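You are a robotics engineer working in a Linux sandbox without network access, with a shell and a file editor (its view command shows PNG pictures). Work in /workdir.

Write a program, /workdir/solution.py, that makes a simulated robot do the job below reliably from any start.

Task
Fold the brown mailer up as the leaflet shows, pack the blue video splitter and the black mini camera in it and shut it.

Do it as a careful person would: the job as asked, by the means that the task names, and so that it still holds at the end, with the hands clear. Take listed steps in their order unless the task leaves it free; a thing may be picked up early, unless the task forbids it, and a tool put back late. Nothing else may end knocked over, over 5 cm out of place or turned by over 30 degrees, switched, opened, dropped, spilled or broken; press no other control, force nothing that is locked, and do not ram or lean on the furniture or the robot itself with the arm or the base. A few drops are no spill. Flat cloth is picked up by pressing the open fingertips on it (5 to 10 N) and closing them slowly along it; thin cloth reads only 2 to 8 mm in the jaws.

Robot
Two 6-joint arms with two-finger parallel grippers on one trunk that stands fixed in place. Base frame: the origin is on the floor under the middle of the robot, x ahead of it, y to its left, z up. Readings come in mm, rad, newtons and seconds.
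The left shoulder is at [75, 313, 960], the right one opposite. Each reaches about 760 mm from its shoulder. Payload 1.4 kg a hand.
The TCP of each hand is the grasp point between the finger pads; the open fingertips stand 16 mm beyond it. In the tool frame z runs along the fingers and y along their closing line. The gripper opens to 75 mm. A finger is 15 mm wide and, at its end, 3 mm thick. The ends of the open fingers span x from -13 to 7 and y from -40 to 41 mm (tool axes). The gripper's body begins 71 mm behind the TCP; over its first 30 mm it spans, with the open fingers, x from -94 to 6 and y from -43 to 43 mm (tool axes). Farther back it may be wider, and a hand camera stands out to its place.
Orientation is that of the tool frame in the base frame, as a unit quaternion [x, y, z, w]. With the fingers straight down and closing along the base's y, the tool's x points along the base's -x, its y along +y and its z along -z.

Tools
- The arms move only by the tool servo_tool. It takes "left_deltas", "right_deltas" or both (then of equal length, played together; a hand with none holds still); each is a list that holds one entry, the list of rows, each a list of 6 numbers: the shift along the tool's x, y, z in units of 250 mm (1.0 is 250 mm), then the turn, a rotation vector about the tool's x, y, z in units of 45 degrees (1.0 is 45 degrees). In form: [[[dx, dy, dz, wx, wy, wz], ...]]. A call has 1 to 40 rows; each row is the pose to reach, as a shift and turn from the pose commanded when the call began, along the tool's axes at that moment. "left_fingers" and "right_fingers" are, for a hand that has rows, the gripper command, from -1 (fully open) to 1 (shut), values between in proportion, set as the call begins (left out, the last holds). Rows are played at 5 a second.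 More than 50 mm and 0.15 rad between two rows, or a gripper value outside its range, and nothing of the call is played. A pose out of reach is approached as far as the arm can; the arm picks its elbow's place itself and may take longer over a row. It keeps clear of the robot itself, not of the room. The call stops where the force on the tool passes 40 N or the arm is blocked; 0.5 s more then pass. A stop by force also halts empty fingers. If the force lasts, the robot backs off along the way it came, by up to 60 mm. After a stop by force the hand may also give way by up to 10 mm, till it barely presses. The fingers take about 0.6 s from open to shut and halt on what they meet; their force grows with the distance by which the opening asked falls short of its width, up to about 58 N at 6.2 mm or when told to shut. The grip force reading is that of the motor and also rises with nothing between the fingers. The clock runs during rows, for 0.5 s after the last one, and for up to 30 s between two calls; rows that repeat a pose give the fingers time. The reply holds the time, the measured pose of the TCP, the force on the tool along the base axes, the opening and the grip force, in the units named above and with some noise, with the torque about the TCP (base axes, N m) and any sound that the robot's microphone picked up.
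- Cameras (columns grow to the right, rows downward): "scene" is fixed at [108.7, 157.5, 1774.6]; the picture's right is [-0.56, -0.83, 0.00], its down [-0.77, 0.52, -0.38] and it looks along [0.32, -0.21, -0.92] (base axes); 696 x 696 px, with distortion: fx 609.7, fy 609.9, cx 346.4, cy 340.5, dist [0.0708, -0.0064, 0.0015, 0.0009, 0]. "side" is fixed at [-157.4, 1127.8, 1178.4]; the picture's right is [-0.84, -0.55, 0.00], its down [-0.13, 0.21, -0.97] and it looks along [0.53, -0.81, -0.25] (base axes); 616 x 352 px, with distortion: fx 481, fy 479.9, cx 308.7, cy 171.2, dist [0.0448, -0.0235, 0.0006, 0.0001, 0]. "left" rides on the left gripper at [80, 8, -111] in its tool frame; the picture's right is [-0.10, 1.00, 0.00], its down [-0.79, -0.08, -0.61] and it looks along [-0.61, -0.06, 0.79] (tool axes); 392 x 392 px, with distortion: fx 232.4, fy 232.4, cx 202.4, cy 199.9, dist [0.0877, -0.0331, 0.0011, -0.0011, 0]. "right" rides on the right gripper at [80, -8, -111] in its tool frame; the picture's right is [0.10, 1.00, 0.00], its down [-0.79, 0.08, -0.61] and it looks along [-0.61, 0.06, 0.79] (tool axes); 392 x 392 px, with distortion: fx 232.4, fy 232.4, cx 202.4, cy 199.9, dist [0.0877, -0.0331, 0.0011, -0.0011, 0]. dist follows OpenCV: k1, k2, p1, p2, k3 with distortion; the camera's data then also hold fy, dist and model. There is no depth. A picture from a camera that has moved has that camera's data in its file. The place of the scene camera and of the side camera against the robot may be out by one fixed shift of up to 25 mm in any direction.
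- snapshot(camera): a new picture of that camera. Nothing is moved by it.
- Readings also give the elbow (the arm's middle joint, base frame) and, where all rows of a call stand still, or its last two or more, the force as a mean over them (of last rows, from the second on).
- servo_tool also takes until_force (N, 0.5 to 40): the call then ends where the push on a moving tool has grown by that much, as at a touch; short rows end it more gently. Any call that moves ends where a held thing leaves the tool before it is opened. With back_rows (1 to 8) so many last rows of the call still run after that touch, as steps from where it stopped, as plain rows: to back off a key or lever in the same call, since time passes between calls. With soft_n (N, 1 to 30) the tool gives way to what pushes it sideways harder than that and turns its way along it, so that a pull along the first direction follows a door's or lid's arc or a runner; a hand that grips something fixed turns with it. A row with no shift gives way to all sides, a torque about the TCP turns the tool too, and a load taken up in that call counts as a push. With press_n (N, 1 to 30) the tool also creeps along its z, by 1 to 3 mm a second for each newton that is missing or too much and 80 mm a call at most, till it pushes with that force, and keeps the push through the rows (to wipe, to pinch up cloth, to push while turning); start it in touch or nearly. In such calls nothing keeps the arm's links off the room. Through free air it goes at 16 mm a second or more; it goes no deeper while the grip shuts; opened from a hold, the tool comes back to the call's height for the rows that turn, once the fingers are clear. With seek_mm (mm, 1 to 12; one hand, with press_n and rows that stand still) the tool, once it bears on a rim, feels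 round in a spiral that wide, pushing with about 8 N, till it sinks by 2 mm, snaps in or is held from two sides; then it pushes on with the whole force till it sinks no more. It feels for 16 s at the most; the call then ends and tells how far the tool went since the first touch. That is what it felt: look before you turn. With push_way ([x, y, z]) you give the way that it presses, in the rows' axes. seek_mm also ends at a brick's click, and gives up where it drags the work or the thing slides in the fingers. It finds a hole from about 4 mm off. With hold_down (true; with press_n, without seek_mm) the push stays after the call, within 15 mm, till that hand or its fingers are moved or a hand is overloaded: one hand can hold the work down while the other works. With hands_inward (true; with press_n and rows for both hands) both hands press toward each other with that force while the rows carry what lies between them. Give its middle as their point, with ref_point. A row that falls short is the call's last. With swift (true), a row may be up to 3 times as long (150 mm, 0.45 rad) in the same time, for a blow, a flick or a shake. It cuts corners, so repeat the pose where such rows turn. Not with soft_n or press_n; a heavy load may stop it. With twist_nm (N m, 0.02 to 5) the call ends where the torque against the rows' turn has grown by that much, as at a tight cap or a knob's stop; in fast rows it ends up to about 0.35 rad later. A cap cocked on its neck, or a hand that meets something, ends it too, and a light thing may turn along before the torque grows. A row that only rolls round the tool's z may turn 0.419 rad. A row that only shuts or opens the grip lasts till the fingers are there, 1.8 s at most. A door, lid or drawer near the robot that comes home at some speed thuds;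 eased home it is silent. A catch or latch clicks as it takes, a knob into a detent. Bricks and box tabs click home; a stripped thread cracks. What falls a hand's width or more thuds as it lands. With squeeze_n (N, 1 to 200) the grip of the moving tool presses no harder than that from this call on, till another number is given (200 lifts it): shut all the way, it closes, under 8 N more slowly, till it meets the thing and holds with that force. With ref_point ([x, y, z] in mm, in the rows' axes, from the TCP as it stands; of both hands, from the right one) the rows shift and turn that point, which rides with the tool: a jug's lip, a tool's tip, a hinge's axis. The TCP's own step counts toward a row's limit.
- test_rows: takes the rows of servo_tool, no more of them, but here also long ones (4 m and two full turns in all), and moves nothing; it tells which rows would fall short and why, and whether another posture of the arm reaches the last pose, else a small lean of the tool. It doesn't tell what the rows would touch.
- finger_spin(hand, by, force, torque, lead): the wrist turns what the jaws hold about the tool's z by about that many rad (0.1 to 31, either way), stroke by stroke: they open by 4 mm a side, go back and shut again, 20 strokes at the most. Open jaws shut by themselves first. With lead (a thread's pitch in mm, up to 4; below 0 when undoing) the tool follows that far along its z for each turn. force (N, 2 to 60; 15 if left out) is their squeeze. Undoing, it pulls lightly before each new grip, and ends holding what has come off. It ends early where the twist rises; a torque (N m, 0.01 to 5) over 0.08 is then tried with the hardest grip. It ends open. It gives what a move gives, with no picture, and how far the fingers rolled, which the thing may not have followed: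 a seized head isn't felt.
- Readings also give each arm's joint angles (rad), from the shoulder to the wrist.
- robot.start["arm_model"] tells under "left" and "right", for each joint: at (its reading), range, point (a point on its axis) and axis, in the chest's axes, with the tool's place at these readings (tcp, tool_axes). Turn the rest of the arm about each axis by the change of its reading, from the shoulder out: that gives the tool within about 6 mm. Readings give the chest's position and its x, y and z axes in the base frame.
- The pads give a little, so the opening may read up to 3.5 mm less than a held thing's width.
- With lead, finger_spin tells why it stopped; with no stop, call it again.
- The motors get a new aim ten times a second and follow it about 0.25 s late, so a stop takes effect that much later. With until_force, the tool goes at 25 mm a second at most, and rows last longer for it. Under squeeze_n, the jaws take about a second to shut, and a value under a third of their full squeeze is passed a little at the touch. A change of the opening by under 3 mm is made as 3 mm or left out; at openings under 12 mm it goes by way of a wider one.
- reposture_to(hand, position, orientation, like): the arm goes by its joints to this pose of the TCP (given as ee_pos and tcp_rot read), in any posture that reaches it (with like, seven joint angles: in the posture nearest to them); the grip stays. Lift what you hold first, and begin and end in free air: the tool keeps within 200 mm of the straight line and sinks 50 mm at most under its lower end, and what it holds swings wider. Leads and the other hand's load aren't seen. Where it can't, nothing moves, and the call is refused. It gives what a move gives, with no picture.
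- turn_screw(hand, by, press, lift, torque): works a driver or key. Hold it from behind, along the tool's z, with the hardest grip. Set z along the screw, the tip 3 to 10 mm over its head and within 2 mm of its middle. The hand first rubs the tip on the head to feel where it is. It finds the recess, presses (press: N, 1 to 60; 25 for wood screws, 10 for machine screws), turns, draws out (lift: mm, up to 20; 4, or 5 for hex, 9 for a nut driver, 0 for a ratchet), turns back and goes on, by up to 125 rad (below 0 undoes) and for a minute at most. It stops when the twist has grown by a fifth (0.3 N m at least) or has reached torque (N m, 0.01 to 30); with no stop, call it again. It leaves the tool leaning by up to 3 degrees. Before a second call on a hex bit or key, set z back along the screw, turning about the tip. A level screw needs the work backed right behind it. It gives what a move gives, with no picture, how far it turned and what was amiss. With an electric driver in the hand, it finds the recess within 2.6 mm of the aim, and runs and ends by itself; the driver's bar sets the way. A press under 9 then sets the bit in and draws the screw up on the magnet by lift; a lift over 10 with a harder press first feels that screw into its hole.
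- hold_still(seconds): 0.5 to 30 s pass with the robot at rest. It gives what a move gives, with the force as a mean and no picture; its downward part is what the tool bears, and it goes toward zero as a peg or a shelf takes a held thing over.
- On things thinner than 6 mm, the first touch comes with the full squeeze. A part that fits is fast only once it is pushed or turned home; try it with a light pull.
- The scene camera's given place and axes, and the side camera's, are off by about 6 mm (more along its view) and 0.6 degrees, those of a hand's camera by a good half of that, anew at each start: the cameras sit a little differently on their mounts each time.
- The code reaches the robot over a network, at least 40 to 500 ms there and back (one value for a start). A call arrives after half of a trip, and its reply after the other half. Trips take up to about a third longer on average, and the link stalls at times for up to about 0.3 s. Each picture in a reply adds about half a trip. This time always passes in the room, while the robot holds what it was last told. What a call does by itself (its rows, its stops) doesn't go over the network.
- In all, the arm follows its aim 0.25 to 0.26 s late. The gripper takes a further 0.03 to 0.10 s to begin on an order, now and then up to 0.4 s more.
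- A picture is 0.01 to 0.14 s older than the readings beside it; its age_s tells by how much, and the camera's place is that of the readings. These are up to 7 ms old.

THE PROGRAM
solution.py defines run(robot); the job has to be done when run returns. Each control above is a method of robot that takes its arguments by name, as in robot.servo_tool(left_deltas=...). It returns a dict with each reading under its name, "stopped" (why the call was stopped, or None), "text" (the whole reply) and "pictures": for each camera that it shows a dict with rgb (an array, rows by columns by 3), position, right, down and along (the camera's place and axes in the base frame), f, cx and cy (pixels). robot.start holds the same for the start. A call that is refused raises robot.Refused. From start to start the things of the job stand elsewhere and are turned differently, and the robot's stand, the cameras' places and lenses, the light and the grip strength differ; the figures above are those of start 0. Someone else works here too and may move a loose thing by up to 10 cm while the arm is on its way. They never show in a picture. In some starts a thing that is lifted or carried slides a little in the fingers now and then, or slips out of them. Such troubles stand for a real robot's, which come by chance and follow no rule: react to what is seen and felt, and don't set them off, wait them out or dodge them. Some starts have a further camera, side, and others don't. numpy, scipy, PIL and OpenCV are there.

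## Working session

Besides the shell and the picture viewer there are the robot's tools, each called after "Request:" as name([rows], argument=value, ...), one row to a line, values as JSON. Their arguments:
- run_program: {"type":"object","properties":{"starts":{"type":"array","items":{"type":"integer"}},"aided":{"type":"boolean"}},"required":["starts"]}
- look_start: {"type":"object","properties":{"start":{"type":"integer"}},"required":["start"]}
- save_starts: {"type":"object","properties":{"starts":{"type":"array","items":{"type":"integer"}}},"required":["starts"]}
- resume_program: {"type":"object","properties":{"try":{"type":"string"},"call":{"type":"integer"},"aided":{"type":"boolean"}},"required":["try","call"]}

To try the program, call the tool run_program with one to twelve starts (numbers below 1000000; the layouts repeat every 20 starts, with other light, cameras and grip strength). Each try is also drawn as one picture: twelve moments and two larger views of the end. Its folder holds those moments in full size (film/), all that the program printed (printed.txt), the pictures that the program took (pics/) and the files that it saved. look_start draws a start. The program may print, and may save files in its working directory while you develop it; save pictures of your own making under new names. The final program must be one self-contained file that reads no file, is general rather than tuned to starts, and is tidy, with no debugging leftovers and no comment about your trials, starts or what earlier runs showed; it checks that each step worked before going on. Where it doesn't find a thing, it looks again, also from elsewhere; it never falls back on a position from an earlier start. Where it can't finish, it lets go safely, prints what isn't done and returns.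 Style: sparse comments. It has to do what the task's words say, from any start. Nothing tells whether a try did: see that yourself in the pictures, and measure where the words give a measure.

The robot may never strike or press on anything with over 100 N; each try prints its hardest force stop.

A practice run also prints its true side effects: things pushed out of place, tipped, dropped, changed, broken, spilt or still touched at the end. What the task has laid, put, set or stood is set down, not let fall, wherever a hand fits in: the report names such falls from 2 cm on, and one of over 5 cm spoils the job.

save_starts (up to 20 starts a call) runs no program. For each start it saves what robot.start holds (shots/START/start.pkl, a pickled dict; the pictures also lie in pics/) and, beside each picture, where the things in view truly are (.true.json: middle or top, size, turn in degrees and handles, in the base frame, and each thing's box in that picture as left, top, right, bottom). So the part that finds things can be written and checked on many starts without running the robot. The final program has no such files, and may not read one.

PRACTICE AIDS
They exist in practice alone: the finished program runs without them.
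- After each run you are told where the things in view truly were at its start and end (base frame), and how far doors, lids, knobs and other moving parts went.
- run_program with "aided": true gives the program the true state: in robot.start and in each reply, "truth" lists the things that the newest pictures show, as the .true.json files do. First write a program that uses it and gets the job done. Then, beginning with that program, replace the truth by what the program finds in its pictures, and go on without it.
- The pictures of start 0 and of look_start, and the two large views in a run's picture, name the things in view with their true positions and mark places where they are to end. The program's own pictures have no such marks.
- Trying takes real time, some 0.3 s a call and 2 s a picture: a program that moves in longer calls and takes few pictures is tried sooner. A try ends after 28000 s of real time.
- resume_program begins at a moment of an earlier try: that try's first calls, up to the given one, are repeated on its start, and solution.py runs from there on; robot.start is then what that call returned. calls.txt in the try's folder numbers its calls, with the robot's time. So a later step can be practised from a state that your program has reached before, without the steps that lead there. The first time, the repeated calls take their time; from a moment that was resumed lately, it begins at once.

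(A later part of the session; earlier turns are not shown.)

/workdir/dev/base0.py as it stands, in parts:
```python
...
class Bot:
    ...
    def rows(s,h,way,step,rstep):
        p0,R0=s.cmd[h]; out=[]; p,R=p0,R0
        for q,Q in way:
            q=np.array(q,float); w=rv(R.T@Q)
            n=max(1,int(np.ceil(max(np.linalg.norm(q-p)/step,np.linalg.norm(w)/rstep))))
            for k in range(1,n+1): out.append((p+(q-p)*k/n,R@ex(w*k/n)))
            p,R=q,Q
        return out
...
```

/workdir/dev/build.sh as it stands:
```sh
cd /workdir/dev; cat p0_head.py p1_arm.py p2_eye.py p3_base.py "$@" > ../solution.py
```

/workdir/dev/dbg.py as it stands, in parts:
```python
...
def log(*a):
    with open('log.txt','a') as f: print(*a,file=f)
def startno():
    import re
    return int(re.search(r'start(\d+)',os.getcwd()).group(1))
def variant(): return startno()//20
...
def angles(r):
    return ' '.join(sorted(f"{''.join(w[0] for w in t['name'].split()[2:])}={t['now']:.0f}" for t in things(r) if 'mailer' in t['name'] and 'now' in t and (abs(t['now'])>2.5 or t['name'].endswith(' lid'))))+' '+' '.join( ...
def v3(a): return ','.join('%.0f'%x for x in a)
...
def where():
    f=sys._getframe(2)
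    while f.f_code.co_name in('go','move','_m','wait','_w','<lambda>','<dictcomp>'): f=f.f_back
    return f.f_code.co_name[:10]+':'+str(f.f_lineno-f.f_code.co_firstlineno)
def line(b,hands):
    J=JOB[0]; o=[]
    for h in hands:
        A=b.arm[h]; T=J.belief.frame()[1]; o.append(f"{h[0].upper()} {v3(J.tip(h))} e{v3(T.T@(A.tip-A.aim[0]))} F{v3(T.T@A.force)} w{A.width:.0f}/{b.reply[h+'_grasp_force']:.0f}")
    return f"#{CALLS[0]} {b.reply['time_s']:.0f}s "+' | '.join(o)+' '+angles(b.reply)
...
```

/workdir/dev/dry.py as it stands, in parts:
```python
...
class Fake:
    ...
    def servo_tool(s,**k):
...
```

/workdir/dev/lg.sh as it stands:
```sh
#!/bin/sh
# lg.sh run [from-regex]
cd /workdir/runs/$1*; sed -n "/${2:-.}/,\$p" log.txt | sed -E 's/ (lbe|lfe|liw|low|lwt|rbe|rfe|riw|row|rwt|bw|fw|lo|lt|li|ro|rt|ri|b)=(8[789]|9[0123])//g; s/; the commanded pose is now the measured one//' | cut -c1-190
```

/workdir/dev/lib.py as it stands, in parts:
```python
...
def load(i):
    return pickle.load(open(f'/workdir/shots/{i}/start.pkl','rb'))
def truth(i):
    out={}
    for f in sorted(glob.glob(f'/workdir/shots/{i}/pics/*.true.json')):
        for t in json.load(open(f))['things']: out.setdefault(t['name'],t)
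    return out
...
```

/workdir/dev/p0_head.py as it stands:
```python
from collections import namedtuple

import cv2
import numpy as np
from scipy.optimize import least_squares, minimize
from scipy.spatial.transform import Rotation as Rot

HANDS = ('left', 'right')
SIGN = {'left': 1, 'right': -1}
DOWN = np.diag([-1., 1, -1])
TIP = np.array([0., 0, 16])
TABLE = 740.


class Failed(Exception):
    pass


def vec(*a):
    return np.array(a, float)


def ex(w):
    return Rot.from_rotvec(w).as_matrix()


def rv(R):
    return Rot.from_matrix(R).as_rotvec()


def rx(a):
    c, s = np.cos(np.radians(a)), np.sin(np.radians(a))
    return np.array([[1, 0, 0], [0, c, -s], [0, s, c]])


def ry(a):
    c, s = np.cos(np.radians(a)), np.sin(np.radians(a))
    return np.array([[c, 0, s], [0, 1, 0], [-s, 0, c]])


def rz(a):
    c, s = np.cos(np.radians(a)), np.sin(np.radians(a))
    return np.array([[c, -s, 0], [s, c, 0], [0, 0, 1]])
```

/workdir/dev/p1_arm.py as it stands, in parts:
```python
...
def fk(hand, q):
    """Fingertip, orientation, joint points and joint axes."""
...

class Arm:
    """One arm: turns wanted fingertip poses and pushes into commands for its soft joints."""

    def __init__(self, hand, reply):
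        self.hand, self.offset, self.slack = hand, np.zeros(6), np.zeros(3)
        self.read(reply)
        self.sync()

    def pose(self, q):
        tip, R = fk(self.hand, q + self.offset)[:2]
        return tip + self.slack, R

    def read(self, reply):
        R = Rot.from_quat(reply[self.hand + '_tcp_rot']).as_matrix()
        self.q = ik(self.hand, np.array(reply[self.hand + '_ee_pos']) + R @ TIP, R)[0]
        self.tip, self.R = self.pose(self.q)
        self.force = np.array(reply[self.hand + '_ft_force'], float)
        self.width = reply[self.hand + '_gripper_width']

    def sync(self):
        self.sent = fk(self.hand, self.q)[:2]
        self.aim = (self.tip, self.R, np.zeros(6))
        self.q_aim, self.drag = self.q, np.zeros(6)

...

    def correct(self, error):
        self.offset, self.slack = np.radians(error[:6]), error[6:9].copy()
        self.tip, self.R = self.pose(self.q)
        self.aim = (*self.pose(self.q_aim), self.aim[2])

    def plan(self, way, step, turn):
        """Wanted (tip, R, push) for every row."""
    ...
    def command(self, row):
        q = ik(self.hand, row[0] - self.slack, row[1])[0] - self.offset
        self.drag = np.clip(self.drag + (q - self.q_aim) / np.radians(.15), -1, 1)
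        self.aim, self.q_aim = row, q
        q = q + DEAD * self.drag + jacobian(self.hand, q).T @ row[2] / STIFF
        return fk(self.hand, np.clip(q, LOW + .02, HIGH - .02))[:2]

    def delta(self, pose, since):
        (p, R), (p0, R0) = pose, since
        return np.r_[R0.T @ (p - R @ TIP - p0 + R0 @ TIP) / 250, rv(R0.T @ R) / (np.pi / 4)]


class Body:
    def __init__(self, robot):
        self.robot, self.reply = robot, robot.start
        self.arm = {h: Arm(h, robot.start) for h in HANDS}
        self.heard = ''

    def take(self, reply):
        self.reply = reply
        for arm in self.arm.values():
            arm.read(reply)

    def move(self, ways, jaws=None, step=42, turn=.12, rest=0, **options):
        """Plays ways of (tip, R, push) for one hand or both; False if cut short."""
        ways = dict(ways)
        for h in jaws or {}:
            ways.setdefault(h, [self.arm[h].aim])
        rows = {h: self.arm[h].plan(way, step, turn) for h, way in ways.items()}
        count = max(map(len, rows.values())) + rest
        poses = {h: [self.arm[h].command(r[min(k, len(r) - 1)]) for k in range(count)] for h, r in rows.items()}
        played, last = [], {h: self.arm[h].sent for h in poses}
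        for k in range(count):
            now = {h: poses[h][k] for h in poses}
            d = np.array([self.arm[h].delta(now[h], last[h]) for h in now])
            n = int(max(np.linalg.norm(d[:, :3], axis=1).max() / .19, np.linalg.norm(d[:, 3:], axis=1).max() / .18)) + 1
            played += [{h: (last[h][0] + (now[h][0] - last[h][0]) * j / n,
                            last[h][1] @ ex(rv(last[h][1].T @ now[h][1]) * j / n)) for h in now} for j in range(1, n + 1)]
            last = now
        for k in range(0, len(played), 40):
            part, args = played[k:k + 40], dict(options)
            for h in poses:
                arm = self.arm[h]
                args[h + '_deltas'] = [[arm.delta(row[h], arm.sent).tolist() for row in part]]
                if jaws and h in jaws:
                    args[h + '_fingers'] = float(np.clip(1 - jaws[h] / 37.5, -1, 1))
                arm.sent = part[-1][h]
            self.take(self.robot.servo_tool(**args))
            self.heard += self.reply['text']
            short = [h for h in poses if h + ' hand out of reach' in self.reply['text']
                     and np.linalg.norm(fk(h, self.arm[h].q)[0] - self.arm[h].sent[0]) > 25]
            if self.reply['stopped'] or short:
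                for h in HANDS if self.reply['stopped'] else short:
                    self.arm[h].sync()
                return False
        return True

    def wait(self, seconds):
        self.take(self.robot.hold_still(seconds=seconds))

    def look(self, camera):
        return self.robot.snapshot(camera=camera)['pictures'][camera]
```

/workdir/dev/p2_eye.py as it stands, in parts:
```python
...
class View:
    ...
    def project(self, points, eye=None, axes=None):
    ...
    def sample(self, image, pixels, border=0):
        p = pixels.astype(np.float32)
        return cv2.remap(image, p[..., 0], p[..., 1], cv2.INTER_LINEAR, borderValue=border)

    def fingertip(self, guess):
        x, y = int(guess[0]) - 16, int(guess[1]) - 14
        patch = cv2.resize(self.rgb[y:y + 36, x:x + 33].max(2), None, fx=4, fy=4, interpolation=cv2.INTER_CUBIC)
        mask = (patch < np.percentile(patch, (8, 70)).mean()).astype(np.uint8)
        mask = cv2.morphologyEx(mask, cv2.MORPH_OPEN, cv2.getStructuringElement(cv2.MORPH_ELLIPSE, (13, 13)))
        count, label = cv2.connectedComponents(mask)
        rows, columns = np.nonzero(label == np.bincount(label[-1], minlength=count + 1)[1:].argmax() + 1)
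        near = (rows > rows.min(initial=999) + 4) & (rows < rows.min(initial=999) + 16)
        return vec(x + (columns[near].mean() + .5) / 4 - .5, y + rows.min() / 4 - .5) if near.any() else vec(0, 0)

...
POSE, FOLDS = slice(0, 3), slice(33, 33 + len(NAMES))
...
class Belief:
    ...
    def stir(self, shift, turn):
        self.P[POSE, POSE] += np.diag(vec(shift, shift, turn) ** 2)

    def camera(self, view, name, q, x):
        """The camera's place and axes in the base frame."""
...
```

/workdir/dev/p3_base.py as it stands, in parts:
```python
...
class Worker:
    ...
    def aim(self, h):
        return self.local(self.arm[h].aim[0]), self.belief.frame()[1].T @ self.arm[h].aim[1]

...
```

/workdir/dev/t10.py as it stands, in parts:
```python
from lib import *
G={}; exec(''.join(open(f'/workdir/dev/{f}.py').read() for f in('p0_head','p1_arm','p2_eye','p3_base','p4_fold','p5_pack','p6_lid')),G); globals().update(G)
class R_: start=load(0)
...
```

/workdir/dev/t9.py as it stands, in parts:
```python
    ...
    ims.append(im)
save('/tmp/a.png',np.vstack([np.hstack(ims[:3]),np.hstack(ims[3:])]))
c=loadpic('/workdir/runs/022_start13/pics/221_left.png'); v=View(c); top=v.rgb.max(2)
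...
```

```bash
cd /workdir/dev; cat lib.py; cat > t11.py <<'E'
import sys; sys.path.insert(0,'/workdir/dev')
from lib import *
import numpy as np,cv2
G={}; exec(open('p0_head.py').read()+open('p1_arm.py').read()+open('p2_eye.py').read(),G)
ims=[]
for i in range(20):
    s=load(i); v=G['View'](s['pictures']['scene'])
    xs=np.arange(850,150,-3.); ys=np.arange(600,-560,-3.)
    P=np.stack(np.broadcast_arrays(xs[:,None],ys[None],740.),-1)
    im=v.sample(s['pictures']['scene']['rgb'],v.project(P)).copy()
    cv2.putText(im,str(i),(3,16),0,.6,(255,0,0),2)
    cv2.line(im,(200,0),(200,8),(255,0,0)); cv2.drawMarker(im,(200,int((850-395)/3)),(255,0,0),0,8)
    ims.append(im)
    T=truth(i)
    print(i,[(n.split()[-1] if 'mailer' not in n else 'M',[int(a) for a in t['centre'][:2]],int(t.get('yaw',0))) for n,t in T.items() if ('mailer' not in n or n=='brown mailer') and 'drawer' not in n])
cv2.imwrite('/tmp/a.png',np.vstack([np.hstack(ims[k:k+4]) for k in range(0,20,4)])[...,::-1])
E
python3 t11.py
```

```text
import numpy as np, cv2, pickle, json, glob, os
def load(i):
    return pickle.load(open(f'/workdir/shots/{i}/start.pkl','rb'))
def truth(i):
    out={}
    for f in sorted(glob.glob(f'/workdir/shots/{i}/pics/*.true.json')):
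        for t in json.load(open(f))['things']: out.setdefault(t['name'],t)
    return out
def project(c,P):
    P=np.asarray(P,float); d=P-np.asarray(c['position'])
    z=d@np.asarray(c['along']); x=d@np.asarray(c['right'])/z; y=d@np.asarray(c['down'])/z
    k1,k2,p1,p2,k3=c.get('dist',[0]*5); r2=x*x+y*y
    s=1+k1*r2+k2*r2*r2+k3*r2**3
    xd=x*s+2*p1*x*y+p2*(r2+2*x*x); yd=y*s+p1*(r2+2*y*y)+2*p2*x*y
    return np.stack([c['f']*xd+c['cx'],c.get('fy',c['f'])*yd+c['cy']],-1)
def rect(c,o,u,v,ur,vr,s=2):
    U,V=np.meshgrid(np.arange(ur[0],ur[1],np.sign(ur[1]-ur[0])/s),np.arange(vr[0],vr[1],np.sign(vr[1]-vr[0])/s))
    P=np.asarray(o)+U[...,None]*np.asarray(u)+V[...,None]*np.asarray(v)
    p=project(c,P).astype(np.float32)
    return cv2.remap(c['rgb'],p[...,0],p[...,1],cv2.INTER_CUBIC)
def save(n,im): cv2.imwrite(n,im[...,::-1] if im.ndim==3 else im)
def loadpic(f):
    c=json.load(open(f.replace('.png','.json'))); c['rgb']=cv2.imread(f)[...,::-1].copy(); return c
def ray(c,px):
    K=np.array([[c['f'],0,c['cx']],[0,c.get('fy',c['f']),c['cy']],[0,0,1]])
    n=cv2.undistortPoints(np.array(px,float).reshape(-1,1,2),K,np.array(c.get('dist',[0]*5),float)).reshape(-1,2)
    d=n[:,:1]*np.array(c['right'])+n[:,1:]*np.array(c['down'])+np.array(c['along'])
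    return d/np.linalg.norm(d,axis=1)[:,None]
def tri(obs):
    A=np.zeros((3,3));b=np.zeros(3)
    for c,px in obs:
        d=ray(c,px)[0]; M=np.eye(3)-np.outer(d,d); A+=M;b+=M@np.array(c['position'])
    return np.linalg.solve(A,b)
0 [('M', [388, 78], -107), ('splitter', [634, -148], 117), ('camera', [640, 245], -14), ('shorts', [408, 578], -89)]
1 [('M', [391, 34], -120), ('splitter', [596, -238], -26), ('camera', [642, 243], -34), ('shorts', [408, 478], -89)]
2 [('M', [278, 110], -84), ('splitter', [457, -160], -155), ('camera', [500, 337], -38), ('shorts', [358, 578], -89)]
3 [('M', [355, 16], -100), ('splitter', [595, -207], -154), ('camera', [574, 293], -54), ('shorts', [408, 528], -89)]
4 [('M', [441, 12], -61), ('splitter', [674, -166], 27), ('camera', [668, 292], 23), ('shorts', [458, 528], -89)]
5 [('M', [359, 89], -111), ('splitter', [594, -208], 28), ('camera', [640, 243], 33)]
6 [('M', [325, 32], -86), ('splitter', [462, -241], 16), ('camera', [497, 252], -82), ('shorts', [358, 478], -89)]
7 [('M', [297, 14], -108), ('splitter', [528, -193], 146), ('camera', [570, 252], -87), ('shorts', [358, 528], -89)]
8 [('M', [315, 52], -102), ('splitter', [575, -218], 172), ('camera', [561, 218], 52), ('shorts', [358, 528], -89)]
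9 [('M', [308, -63], -76), ('splitter', [556, -280], -16), ('camera', [437, 182], 137)]
10 [('M', [321, 24], -92), ('splitter', [498, -166], -2), ('camera', [539, 335], -146), ('shorts', [358, 578], -89)]
11 [('M', [290, -87], -80), ('splitter', [498, -282], -8), ('camera', [403, 159], 109), ('shorts', [358, 428], -89)]
12 [('M', [329, 77], -100), ('splitter', [557, -145], 21), ('camera', [498, 303], 96), ('shorts', [358, 578], -89)]
13 [('M', [376, 4], -97), ('splitter', [643, -294], -82), ('camera', [660, 191], 100), ('shorts', [408, 428], -89)]
14 [('M', [342, 9], -75), ('splitter', [620, -124], 54), ('camera', [486, 288], 45), ('shorts', [408, 578], -89)]
15 [('M', [331, 102], -71), ('splitter', [534, -201], -43), ('camera', [622, 301], -115), ('shorts', [358, 528], -89)]
16 [('M', [378, 26], -106), ('splitter', [544, -216], -139), ('camera', [607, 178], 2), ('shorts', [458, 528], -89)]
17 [('M', [376, 7], -82), ('splitter', [632, -157], -105), ('camera', [455, 233], 6)]
18 [('M', [365, 9], -107), ('splitter', [589, -233], -14), ('camera', [626, 153], 52), ('shorts', [408, 478], -89)]
19 [('M', [388, 49], -106), ('splitter', [599, -200], 143), ('camera', [556, 269], 23), ('shorts', [408, 528], -89)]
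```

View /tmp/a.png

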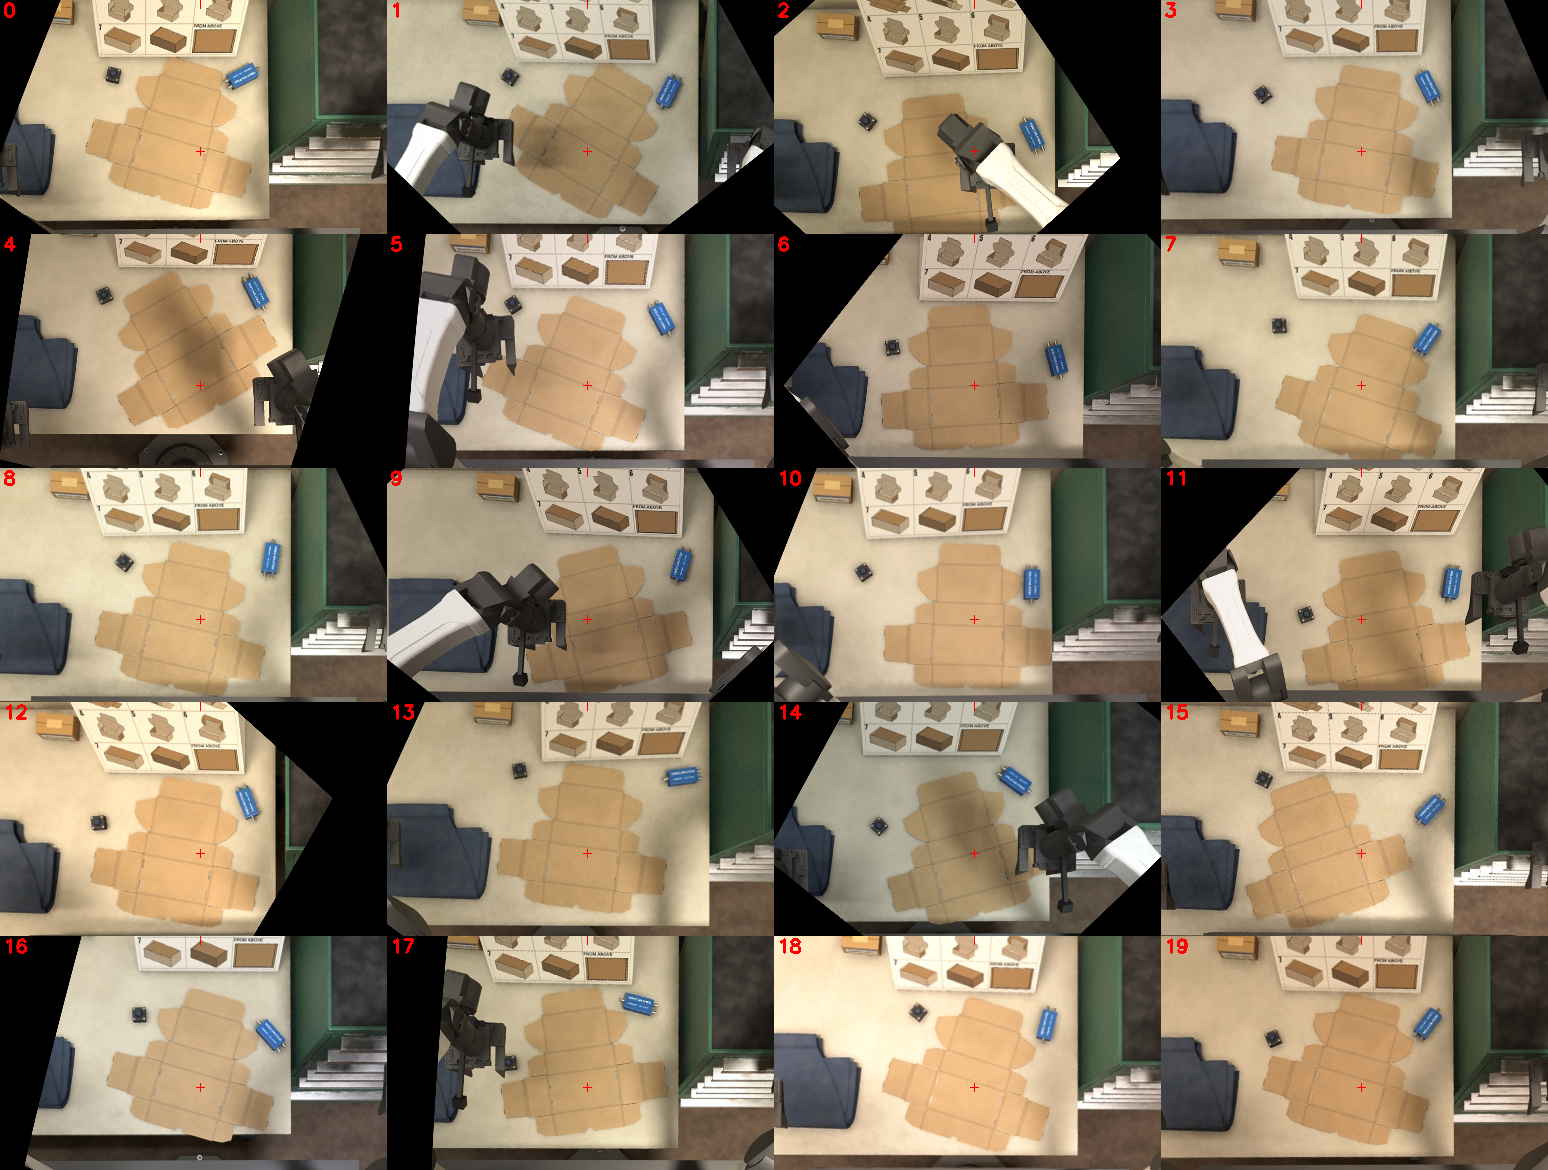

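```bash
cd /workdir/dev; cat m5.py; sh lg.sh 021 | cut -c1-170 | head -150
```

```text
class Job(Folder): pass
CHEAT[0]=True
SHY={0:578,1:478,2:578,3:528,4:528,5:528,6:478,7:528,8:528,9:428,10:578,11:428,12:578,13:428,14:578,15:528,16:528,17:528,18:478,19:528}
def snap(j,*cams):
    for c in cams:
        if c in j.body.robot.start['pictures']: j.body.look(c)
def sideR(j):
    j.go({'left':[(*j.aim('left'),-10*Z)]})
    j.leave_ear('right')
    snap(j,'scene','side')
    j.side_wall('right'); snap(j,'scene','side')
def free(j):
    j.go({h:[j.aim(h)] for h in HANDS}); j.go({},{h:35 for h in HANDS},rest=2)
    j.go({h:[(j.aim(h)[0]+(0,-25,85),stance(h,0,35))] for h in HANDS}); snap(j,'scene','side','left','right')
TODO=[('survey',lambda j:j.survey()),('earR',lambda j:j.back_ear('right')),('earL',lambda j:j.back_ear('left')),
 ('square',lambda j:j.square_up(vec(385,SHY[startno()%20]-441,-90))),('front',lambda j:j.front_wall()),('fears',lambda j:j.front_ears()),
 ('hold',lambda j:j.hold_back_wall()),('sideL',lambda j:(j.side_wall('left'),snap(j,'scene','side'))),('sideR',sideR),('free',free)]
def run(robot): stages(robot,TODO,('016_start13','sideL'))
== sideL call 112 wall 1
side_wall:4 #113 241s L -215,-22,100 e-0,-0,0 F0,-3,-0 w60/0 fw=83 low=15 row=16 @390,-14,-87
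  see left OK 224 267 pose 377.0,-13.1,-86.6 moved -2.8,2.5,1.9 f=85 lfe=94 lo=16 rfe=94 ro=14
  see left OK 217 262 pose 377.2,-13.0,-86.6 moved 0.2,0.1,0.0 f=84 l=-3 lo=16 rfe=94 ro=14
  MEASURE left left outer 16 true 15 lead 28.1
lift:7 #115 244s L -226,-12,29 e-1,-0,-0 F1,1,1 w60/0 fw=83 lfe=94 low=15 row=16 @390,-14,-87
lift:8 #116 249s L -124,-12,122 e4,0,-0 F-3,-2,0 w60/0 lfe=94 liw=8 low=60 lwt=8 row=16 @389,-14,-86
lift:10 #117 251s L -162,-11,143 e-2,1,1 F1,0,-1 w60/0 fw=83 lfe=94 row=16 @389,-14,-86
  see left OK 204 230 pose 377.3,-14.6,-86.1 moved 0.2,-1.6,0.5 f=84 lo=26 rfe=94 ro=14
  see left OK 203 230 pose 377.5,-14.6,-86.1 moved 0.1,-0.1,0.0 f=84 lo=27 rfe=94 ro=14
  MEASURE left left outer 27 true nan lead 26.9
side_wall:11 #119 258s L -104,-10,127 e4,2,1 F-4,-2,-1 w0/40 lfe=94 liw=7 lwt=7 row=16 @389,-14,-86
side_wall:14 #120 259s L -76,-9,102 e6,3,4 F-4,-2,2 w0/41 lfe=94 liw=15 lwt=36 row=16 @389,-14,-86
side_wall:15 #121 261s L -91,-8,102 e17,4,7 F3,2,0 w60/0 lfe=94 liw=11 lwt=50 row=16 @389,-15,-86
side_wall:16 #122 263s L -96,-14,36 e4,-2,-2 F-0,1,2 w60/0 fw=83 liw=62 lwt=76 row=16 @389,-15,-86
side_wall:18 #123 265s L -93,26,29 e8,-8,-4 F1,-0,2 w42/0 liw=74 lwt=76 row=15 @389,-14,-86
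side_wall:19 #124 267s L -104,30,28 e1,-4,-3 F0,-2,5 w8/59 liw=112 lwt=68 row=15 @390,-15,-87
side_wall:20 #125 268s L -104,30,29 e1,-4,-2 F2,-2,3 w9/10 liw=112 lwt=68 row=15 @391,-15,-87
   TEXT ['heard: click, click']
side_wall:21 #126 271s L -104,24,16 e1,-10,-2 F1,-3,24 w9/6 liw=100 lwt=80 row=15 @391,-15,-87
side_wall:22 #127 273s L -105,19,9 e-0,-15,-7 F1,0,28 w9/6 liw=94 lwt=86 row=15 @391,-15,-87
side_wall:23 #128 275s L -101,26,23 e4,7,12 F-1,5,12 w8/58 liw=94 row=15 @390,-15,-87 tilt 1
== sideR call 128 wall 76
sideR:1 #129 276s L -101,23,19 e4,4,9 F1,6,18 w8/59 liw=94 row=15 @390,-15,-87 tilt 1
leave_ear:2 #130 278s R 110,17,18 e2,-8,-11 F-0,0,-2 w35/0 row=11 @390,-15,-87 tilt 2
leave_ear:3 #131 280s R 107,-10,100 e1,0,0 F-1,3,-0 w35/0 row=11 @390,-15,-87 tilt 2
side_wall:4 #132 283s R 215,-24,98 e0,-2,-2 F-1,-3,-0 w60/0 row=11 @390,-15,-87 tilt 2
  see right OK 131 183 pose 379.1,-18.8,-87.9 moved 1.7,-4.2,-1.8 f=84 ro=15
  see right OK 136 183 pose 379.2,-19.1,-88.0 moved 0.1,-0.2,-0.1 f=84 ro=15
  MEASURE right right outer 15 true 11 lead 30.0
lift:7 #134 285s R 228,-13,17 e-0,-1,-2 F-1,1,0 w60/0 row=11 @390,-15,-87 tilt 2
lift:8 #135 290s R 122,-17,121 e-5,-5,-1 F1,-2,-1 w60/0 riw=8 row=60 rwt=8 @391,-14,-86 tilt 3
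lift:10 #136 292s R 158,-18,141 e-0,-1,-0 F-1,-1,-1 w60/0 @391,-14,-86 tilt 3
  see right OK 213 283 pose 379.9,-14.2,-86.4 moved 0.7,4.9,1.5 f=84 ro=20
  see right OK 214 289 pose 379.5,-14.1,-86.4 moved -0.4,0.1,0.0 f=84 ro=19
  MEASURE right right outer 19 true nan lead 13.8
side_wall:11 #138 299s R 105,-12,125 e-3,-0,-1 F1,0,0 w0/46 riw=6 rwt=7 @391,-14,-86 tilt 3
side_wall:14 #139 301s R 77,-9,100 e-5,3,2 F3,-2,2 w0/45 riw=13 rwt=40 @391,-14,-86 tilt 3
side_wall:15 #140 303s R 94,-8,99 e-14,4,4 F-1,2,1 w60/0 riw=10 rwt=52 @390,-15,-86 tilt 3
side_wall:16 #141 305s R 98,-15,36 e-2,-3,-2 F0,0,3 w60/0 riw=38 rwt=98 @390,-15,-86 tilt 3
side_wall:18 #142 307s R 94,26,27 e-7,-8,-6 F-2,0,3 w42/1 riw=49 rwt=98 @390,-15,-86 tilt 3
side_wall:19 #143 308s R 107,31,28 e2,-3,-3 F1,0,2 w8/59 riw=106 rwt=74 @392,-14,-85 tilt 3
side_wall:20 #144 310s R 107,31,28 e2,-3,-3 F1,-2,1 w9/10 riw=106 rwt=74 @392,-14,-85 tilt 3
   TEXT ['heard: click, click']
side_wall:21 #145 312s R 108,22,12 e3,-12,-6 F1,-1,23 w9/5 @391,-14,-86 tilt 2
side_wall:22 #146 314s R 108,17,5 e3,-17,-11 F-1,0,29 w9/6 @391,-14,-86 tilt 2
side_wall:23 #147 316s R 106,25,21 e-2,9,14 F-0,2,19 w8/59 @391,-14,-86 tilt 5
== free call 147 wall 161
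free:1 #148 317s L -102,22,28 e2,7,17 F-4,-5,9 w8/59 | R 107,25,22 e-1,9,15 F2,1,18 w8/58 @392,-15,-86 tilt 5
free:1 #149 320s L -96,23,26 e8,8,15 F-1,-2,6 w36/1 | R 107,27,24 e-1,10,17 F1,0,1 w36/0 @388,-11,-87
free:2 #150 322s L -104,-10,98 e-0,-0,2 F-3,-2,-2 w36/0 | R 108,-10,91 e0,-1,-1 F-0,0,-2 w36/0 @388,-11,-87
== end call 150 wall 170
```

```bash
cd /workdir/dev; mkdir -p old; cp p*.py old/; python3 - <<'E'
s=open('p0_head.py').read()
s=s.replace("from collections import namedtuple","import re\nfrom collections import namedtuple")
s=s.replace('''class Failed(Exception):
    pass
''','''class Failed(Exception):
    """The job cannot be finished."""


class Upset(Exception):
    """A step has to begin anew."""
''')
open('p0_head.py','w').write(s)

s=open('p1_arm.py').read()
s=s.replace('''        self.read(reply)
        self.sync()
''','''        self.read(reply)
        self.halt()
        self.lose(0, 0)
''')
a=s.index("    def sync"); b=s.index("    def correct")
s=s[:a]+'''    def halt(self):
        self.aim, self.q_aim, self.drag = (self.tip, self.R, np.zeros(6)), self.q, np.zeros(6)

    def lever(self):
        """How a shift and turn of the base frame moves the tool."""
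        return np.block([[np.eye(3), np.cross(np.eye(3), self.tip).T], [np.zeros((3, 3)), np.eye(3)]])

    def lose(self, shift, turn):
        """The command has jumped to about the measured pose."""
        back = np.linalg.inv(self.lever())
        self.sent, self.doubt = fk(self.hand, self.q)[:2], back @ np.diag(np.repeat((shift, turn), 3) ** 2) @ back.T

    def anchor(self):
        """Hanging free, the arm shows where its command truly is."""
        if self.doubt.any() and not self.aim[2].any():
            (p, R), (p0, R0), H = fk(self.hand, self.q)[:2], fk(self.hand, self.q_aim)[:2], self.lever()
            gain = self.doubt @ H.T @ np.linalg.inv(H @ self.doubt @ H.T + np.diag(np.repeat((2.2, .008), 3) ** 2))
            shift, turn = np.split(gain @ np.r_[p - p0, rv(R @ R0.T)], 2)
            self.doubt = self.doubt - gain @ H @ self.doubt
            self.sent = ex(turn) @ (self.sent[0] - p) + p + shift + np.cross(turn, p), ex(turn) @ self.sent[1]

'''+s[b:]
a=s.index("    def move"); b=s.index("    def wait")
s=s[:a]+'''    def move(self, ways, jaws=None, step=42, turn=.12, rest=0, **options):
        """Plays ways of (tip, R, push) for one hand or both."""
        ways = dict(ways)
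        for h in [*(jaws or {}), *self.slackened]:
            ways.setdefault(h, [self.arm[h].aim])
        rows, self.slackened = {h: self.arm[h].plan(way, step, turn) for h, way in ways.items()}, []
        played, last = [], {h: self.arm[h].sent for h in rows}
        for k in range(max(map(len, rows.values())) + rest):
            now = {h: self.arm[h].command(r[min(k, len(r) - 1)]) for h, r in rows.items()}
            d = np.array([self.arm[h].delta(now[h], last[h]) for h in now])
            n = int(max(np.linalg.norm(d[:, :3], axis=1).max() / .19, np.linalg.norm(d[:, 3:], axis=1).max() / .18)) + 1
            played += [(k, {h: between(last[h], now[h], j / n) for h in now}) for j in range(1, n + 1)]
            last = now
        for first in range(0, len(played), 40):
            part, args = played[first:first + 40], dict(options)
            for h in rows:
                arm = self.arm[h]
                args[h + '_deltas'] = [[arm.delta(row[h], arm.sent).tolist() for _, row in part]]
                if jaws and h in jaws:
                    args[h + '_fingers'] = float(np.clip(1 - jaws[h] / 37.5, -1, 1))
                arm.sent = part[-1][1][h]
            self.take(self.robot.servo_tool(**args))
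            text = self.reply['text']
            self.clicks += text.count('click')
            if self.reply['stopped']:
                self.slackened = [h for h in HANDS if h not in rows]
                for h, arm in self.arm.items():
                    arm.lose(4, .015)
                    if h in rows:
                        arm.halt()
                row = re.search(r'stopped in row (\\d+).*left the tool', text)
                if not row:
                    raise Upset
                k = part[min(int(row[1]), len(part)) - 1][0]
                return self.move({h: r[min(k, len(r) - 1):] for h, r in rows.items()}, jaws, step, turn, rest, **options)
            for h in rows:
                if h + ' hand out of reach' in text and re.search(rf'row {len(part)}\\b', text):
                    sent = self.arm[h].sent
                    self.arm[h].lose(8, .04)
                    if np.linalg.norm(self.arm[h].sent[0] - sent[0]) < 25:
                        self.arm[h].sent = sent

'''+s[b:]
s=s.replace("        self.heard = ''\n","        self.clicks, self.slackened = 0, []\n")
s=s.replace('''class Arm:''','''def between(a, b, share):
    return a[0] + (b[0] - a[0]) * share, a[1] @ ex(rv(a[1].T @ b[1]) * share)


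class Arm:''')
open('p1_arm.py','w').write(s)

s=open('p2_eye.py').read()
s=s.replace('''        self.P[POSE, POSE] += np.diag(vec(shift, shift, turn) ** 2)
''','''        self.P[POSE, POSE] += np.diag(vec(shift, shift, turn) ** 2)
        self.P[FOLDS, FOLDS] += np.diag(np.where(np.abs(self.x[FOLDS]) > 5, 1.5, .1))
''')
s=s.replace('''    def fingertip(''','''    def table_end(self, eye, axes):
        """The y at which the bright table top ends on the right."""
        x, y = np.meshgrid(np.arange(300, 640, 8.), np.arange(-100, -460, -3.), indexing='ij')
        pixels = self.project(np.stack([x, y, np.full(x.shape, TABLE)], -1), eye, axes)
        bright = self.sample(self.rgb.mean(2), np.clip(pixels, 0, self.size - 1))
        drop = np.median(bright[:, :-4] - bright[:, 4:], 0) / np.median(bright[:, :10])
        return y[0, 2 + drop.argmax()] if drop.max() > .25 else y.min()

    def fingertip(''')
open('p2_eye.py','w').write(s)
E
grep -h "out of reach" ../runs/*/printed.txt ../runs/*/log.txt | cut -c1-260 | sort | uniq | head -8; python3 - <<'E'
import pickle,glob
for f in glob.glob('/workdir/runs/0[0-2]*/log.pkl'):
    try: R=pickle.load(open(f,'rb'))
    except Exception as e: continue
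    for r in R:
        r=r['r'] if isinstance(r,dict) and 'r' in r else None
        if r and r.get('stopped'): print(f[14:17],repr(r['stopped']),'|',[l for l in r['text'].split('\n') if 'stop' in l][:2])
E
cat > t12.py <<'E'
import sys; sys.path.insert(0,'/workdir/dev')
from lib import *
G={}; exec(open('p0_head.py').read()+open('p1_arm.py').read()+open('p2_eye.py').read(),G)
SHY={0:578,1:478,2:578,3:528,4:528,5:528,6:478,7:528,8:528,9:428,10:578,11:428,12:578,13:428,14:578,15:528,16:528,17:528,18:478,19:528}
for i in range(20):
    v=G['View'](load(i)['pictures']['scene']); print(i,v.table_end(v.eye,v.axes)-(SHY[i]-786),end='; ')
E
python3 t12.py
```

```text
   TEXT ["left hand out of reach, approached as far as the arm can: row 2 (row 2: the arm would meet the robot's body; short by 9.0 mm and 0.035 rad)"]
   TEXT ["left hand out of reach, approached as far as the arm can: row 3 (row 3: the arm would meet the robot's body; short by 16.0 mm and 0.052 rad)"]
   TEXT ["left hand out of reach, approached as far as the arm can: row 5 (row 5: the arm would meet the robot's body; short by 10.0 mm and 0.035 rad)"]
   TEXT ["left hand out of reach, approached as far as the arm can: row 5 (row 5: the arm would meet the robot's body; short by 11.0 mm and 0.035 rad)"]
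   TEXT ["right hand out of reach, approached as far as the arm can: row 2 (row 2: the arm would meet the robot's body; short by 18.0 mm and 0.052 rad)"]
   TEXT ["right hand out of reach, approached as far as the arm can: row 2 (row 2: the arm would meet the robot's body; short by 5.0 mm and 0.052 rad)"]
   TEXT ["right hand out of reach, approached as far as the arm can: row 3 (row 3: the arm would meet the robot's body; short by 11.0 mm and 0.0 rad)"]
   TEXT ["right hand out of reach, approached as far as the arm can: row 8 (row 8: the arm would meet the robot's body; short by 4.0 mm and 0.052 rad)"]
012 'stopped in row 2 (right hand): the force on the tool passed its limit at 40 N (the readings are from after the stop); the commanded pose is now the measured one' | ['stops so far: 1, the hardest at 40 N', 'stopped in row 2 (right hand): the force on the tool passed its limit at 40 N (the readings are from after the stop); the commanded pose is now the measured one']
013 'stopped in row 3 (right hand): the force on the tool passed its limit at 40 N (the readings are from after the stop); the commanded pose is now the measured one' | ['stops so far: 1, the hardest at 40 N', 'stopped in row 3 (right hand): the force on the tool passed its limit at 40 N (the readings are from after the stop); the commanded pose is now the measured one']
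004 'stopped in row 4 (left hand): the force on the tool passed its limit at 44 N (the readings are from after the stop); the commanded pose is now the measured one' | ['stops so far: 1, the hardest at 44 N', 'stopped in row 4 (left hand): the force on the tool passed its limit at 44 N (the readings are from after the stop); the commanded pose is now the measured one']
004 'stopped in row 5 (left hand): the force on the tool passed its limit at 54 N (the readings are from after the stop); the commanded pose is now the measured one' | ['stops so far: 2, the hardest at 54 N', 'stopped in row 5 (left hand): the force on the tool passed its limit at 54 N (the readings are from after the stop); the commanded pose is now the measured one']
022 'stopped in row 9 (right hand): the arm was blocked; the commanded pose is now the measured one' | ['stops so far: 1', 'stopped in row 9 (right hand): the arm was blocked; the commanded pose is now the measured one']
022 'stopped in row 12 (left hand): the held thing left the tool; the commanded pose is now the measured one' | ['stops so far: 1', 'stopped in row 12 (left hand): the held thing left the tool; the commanded pose is now the measured one']
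017 'stopped in row 3 (left hand): the force on the tool passed its limit at 43 N (the readings are from after the stop); the commanded pose is now the measured one' | ['stops so far: 1, the hardest at 43 N', 'stopped in row 3 (left hand): the force on the tool passed its limit at 43 N (the readings are from after the stop); the commanded pose is now the measured one']
014 'stopped in row 1 (left hand): the force on the tool passed its limit at 40 N (the readings are from after the stop); the commanded pose is now the measured one' | ['stops so far: 1, the hardest at 40 N', 'stopped in row 1 (left hand): the force on the tool passed its limit at 40 N (the readings are from after the stop); the commanded pose is now the measured one']
014 'stopped in row 3 (left hand): the force on the tool passed its limit at 41 N (the readings are from after the stop); the commanded pose is now the measured one' | ['stops so far: 2, the hardest at 41 N', 'stopped in row 3 (left hand): the force on the tool passed its limit at 41 N (the readings are from after the stop); the commanded pose is now the measured one']
011 'stopped in row 5 (left hand): the force on the tool passed its limit at 40 N (the readings are from after the stop); the commanded pose is now the measured one' | ['stops so far: 1, the hardest at 40 N', 'stopped in row 5 (left hand): the force on the tool passed its limit at 40 N (the readings are from after the stop); the commanded pose is now the measured one']
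018 'stopped in row 4 (right hand): the held thing left the tool; the commanded pose is now the measured one' | ['stopped in row 4 (right hand): the held thing left the tool; the commanded pose is now the measured one']
016 'stopped in row 2 (right hand): the force on the tool passed its limit at 48 N (the readings are from after the stop); the commanded pose is now the measured one' | ['stops so far: 1, the hardest at 48 N', 'stopped in row 2 (right hand): the force on the tool passed its limit at 48 N (the readings are from after the stop); the commanded pose is now the measured one']
016 'stopped in row 29 (right hand): the arm was blocked; the commanded pose is now the measured one' | ['stops so far: 2, the hardest at 48 N', 'stopped in row 29 (right hand): the arm was blocked; the commanded pose is now the measured one']
019 'stopped in row 7 (right hand): the force on the tool passed its limit at 40 N (the readings are from after the stop); the commanded pose is now the measured one' | ['stops so far: 1, the hardest at 40 N', 'stopped in row 7 (right hand): the force on the tool passed its limit at 40 N (the readings are from after the stop); the commanded pose is now the measured one']
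019 'stopped in row 1 (left hand): the force on the tool passed its limit at 53 N (the readings are from after the stop); the commanded pose is now the measured one' | ['stops so far: 2, the hardest at 53 N', 'stopped in row 1 (left hand): the force on the tool passed its limit at 53 N (the readings are from after the stop); the commanded pose is now the measured one']
013 'stopped in row 2 (left hand): the force on the tool passed its limit at 40 N (the readings are from after the stop); the commanded pose is now the measured one' | ['stops so far: 1, the hardest at 40 N', 'stopped in row 2 (left hand): the force on the tool passed its limit at 40 N (the readings are from after the stop); the commanded pose is now the measured one']
024 'stopped in row 3 (left hand): the held thing left the tool; the commanded pose is now the measured one' | ['stopped in row 3 (left hand): the held thing left the tool; the commanded pose is now the measured one']
028 'stopped in row 3 (left hand): the held thing left the tool; the commanded pose is now the measured one' | ['stopped in row 3 (left hand): the held thing left the tool; the commanded pose is now the measured one']
0 6.0; 1 -23.0; 2 -30.0; 3 -10.0; 4 -199.0; 5 -31.0; 6 -20.0; 7 -22.0; 8 -10.0; 9 -15.0; 10 -24.0; 11 0.0; 12 -15.0; 13 -6.0; 14 -249.0; 15 -22.0; 16 -13.0; 17 -13.0; 18 -2.0; 19 -16.0; 
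```

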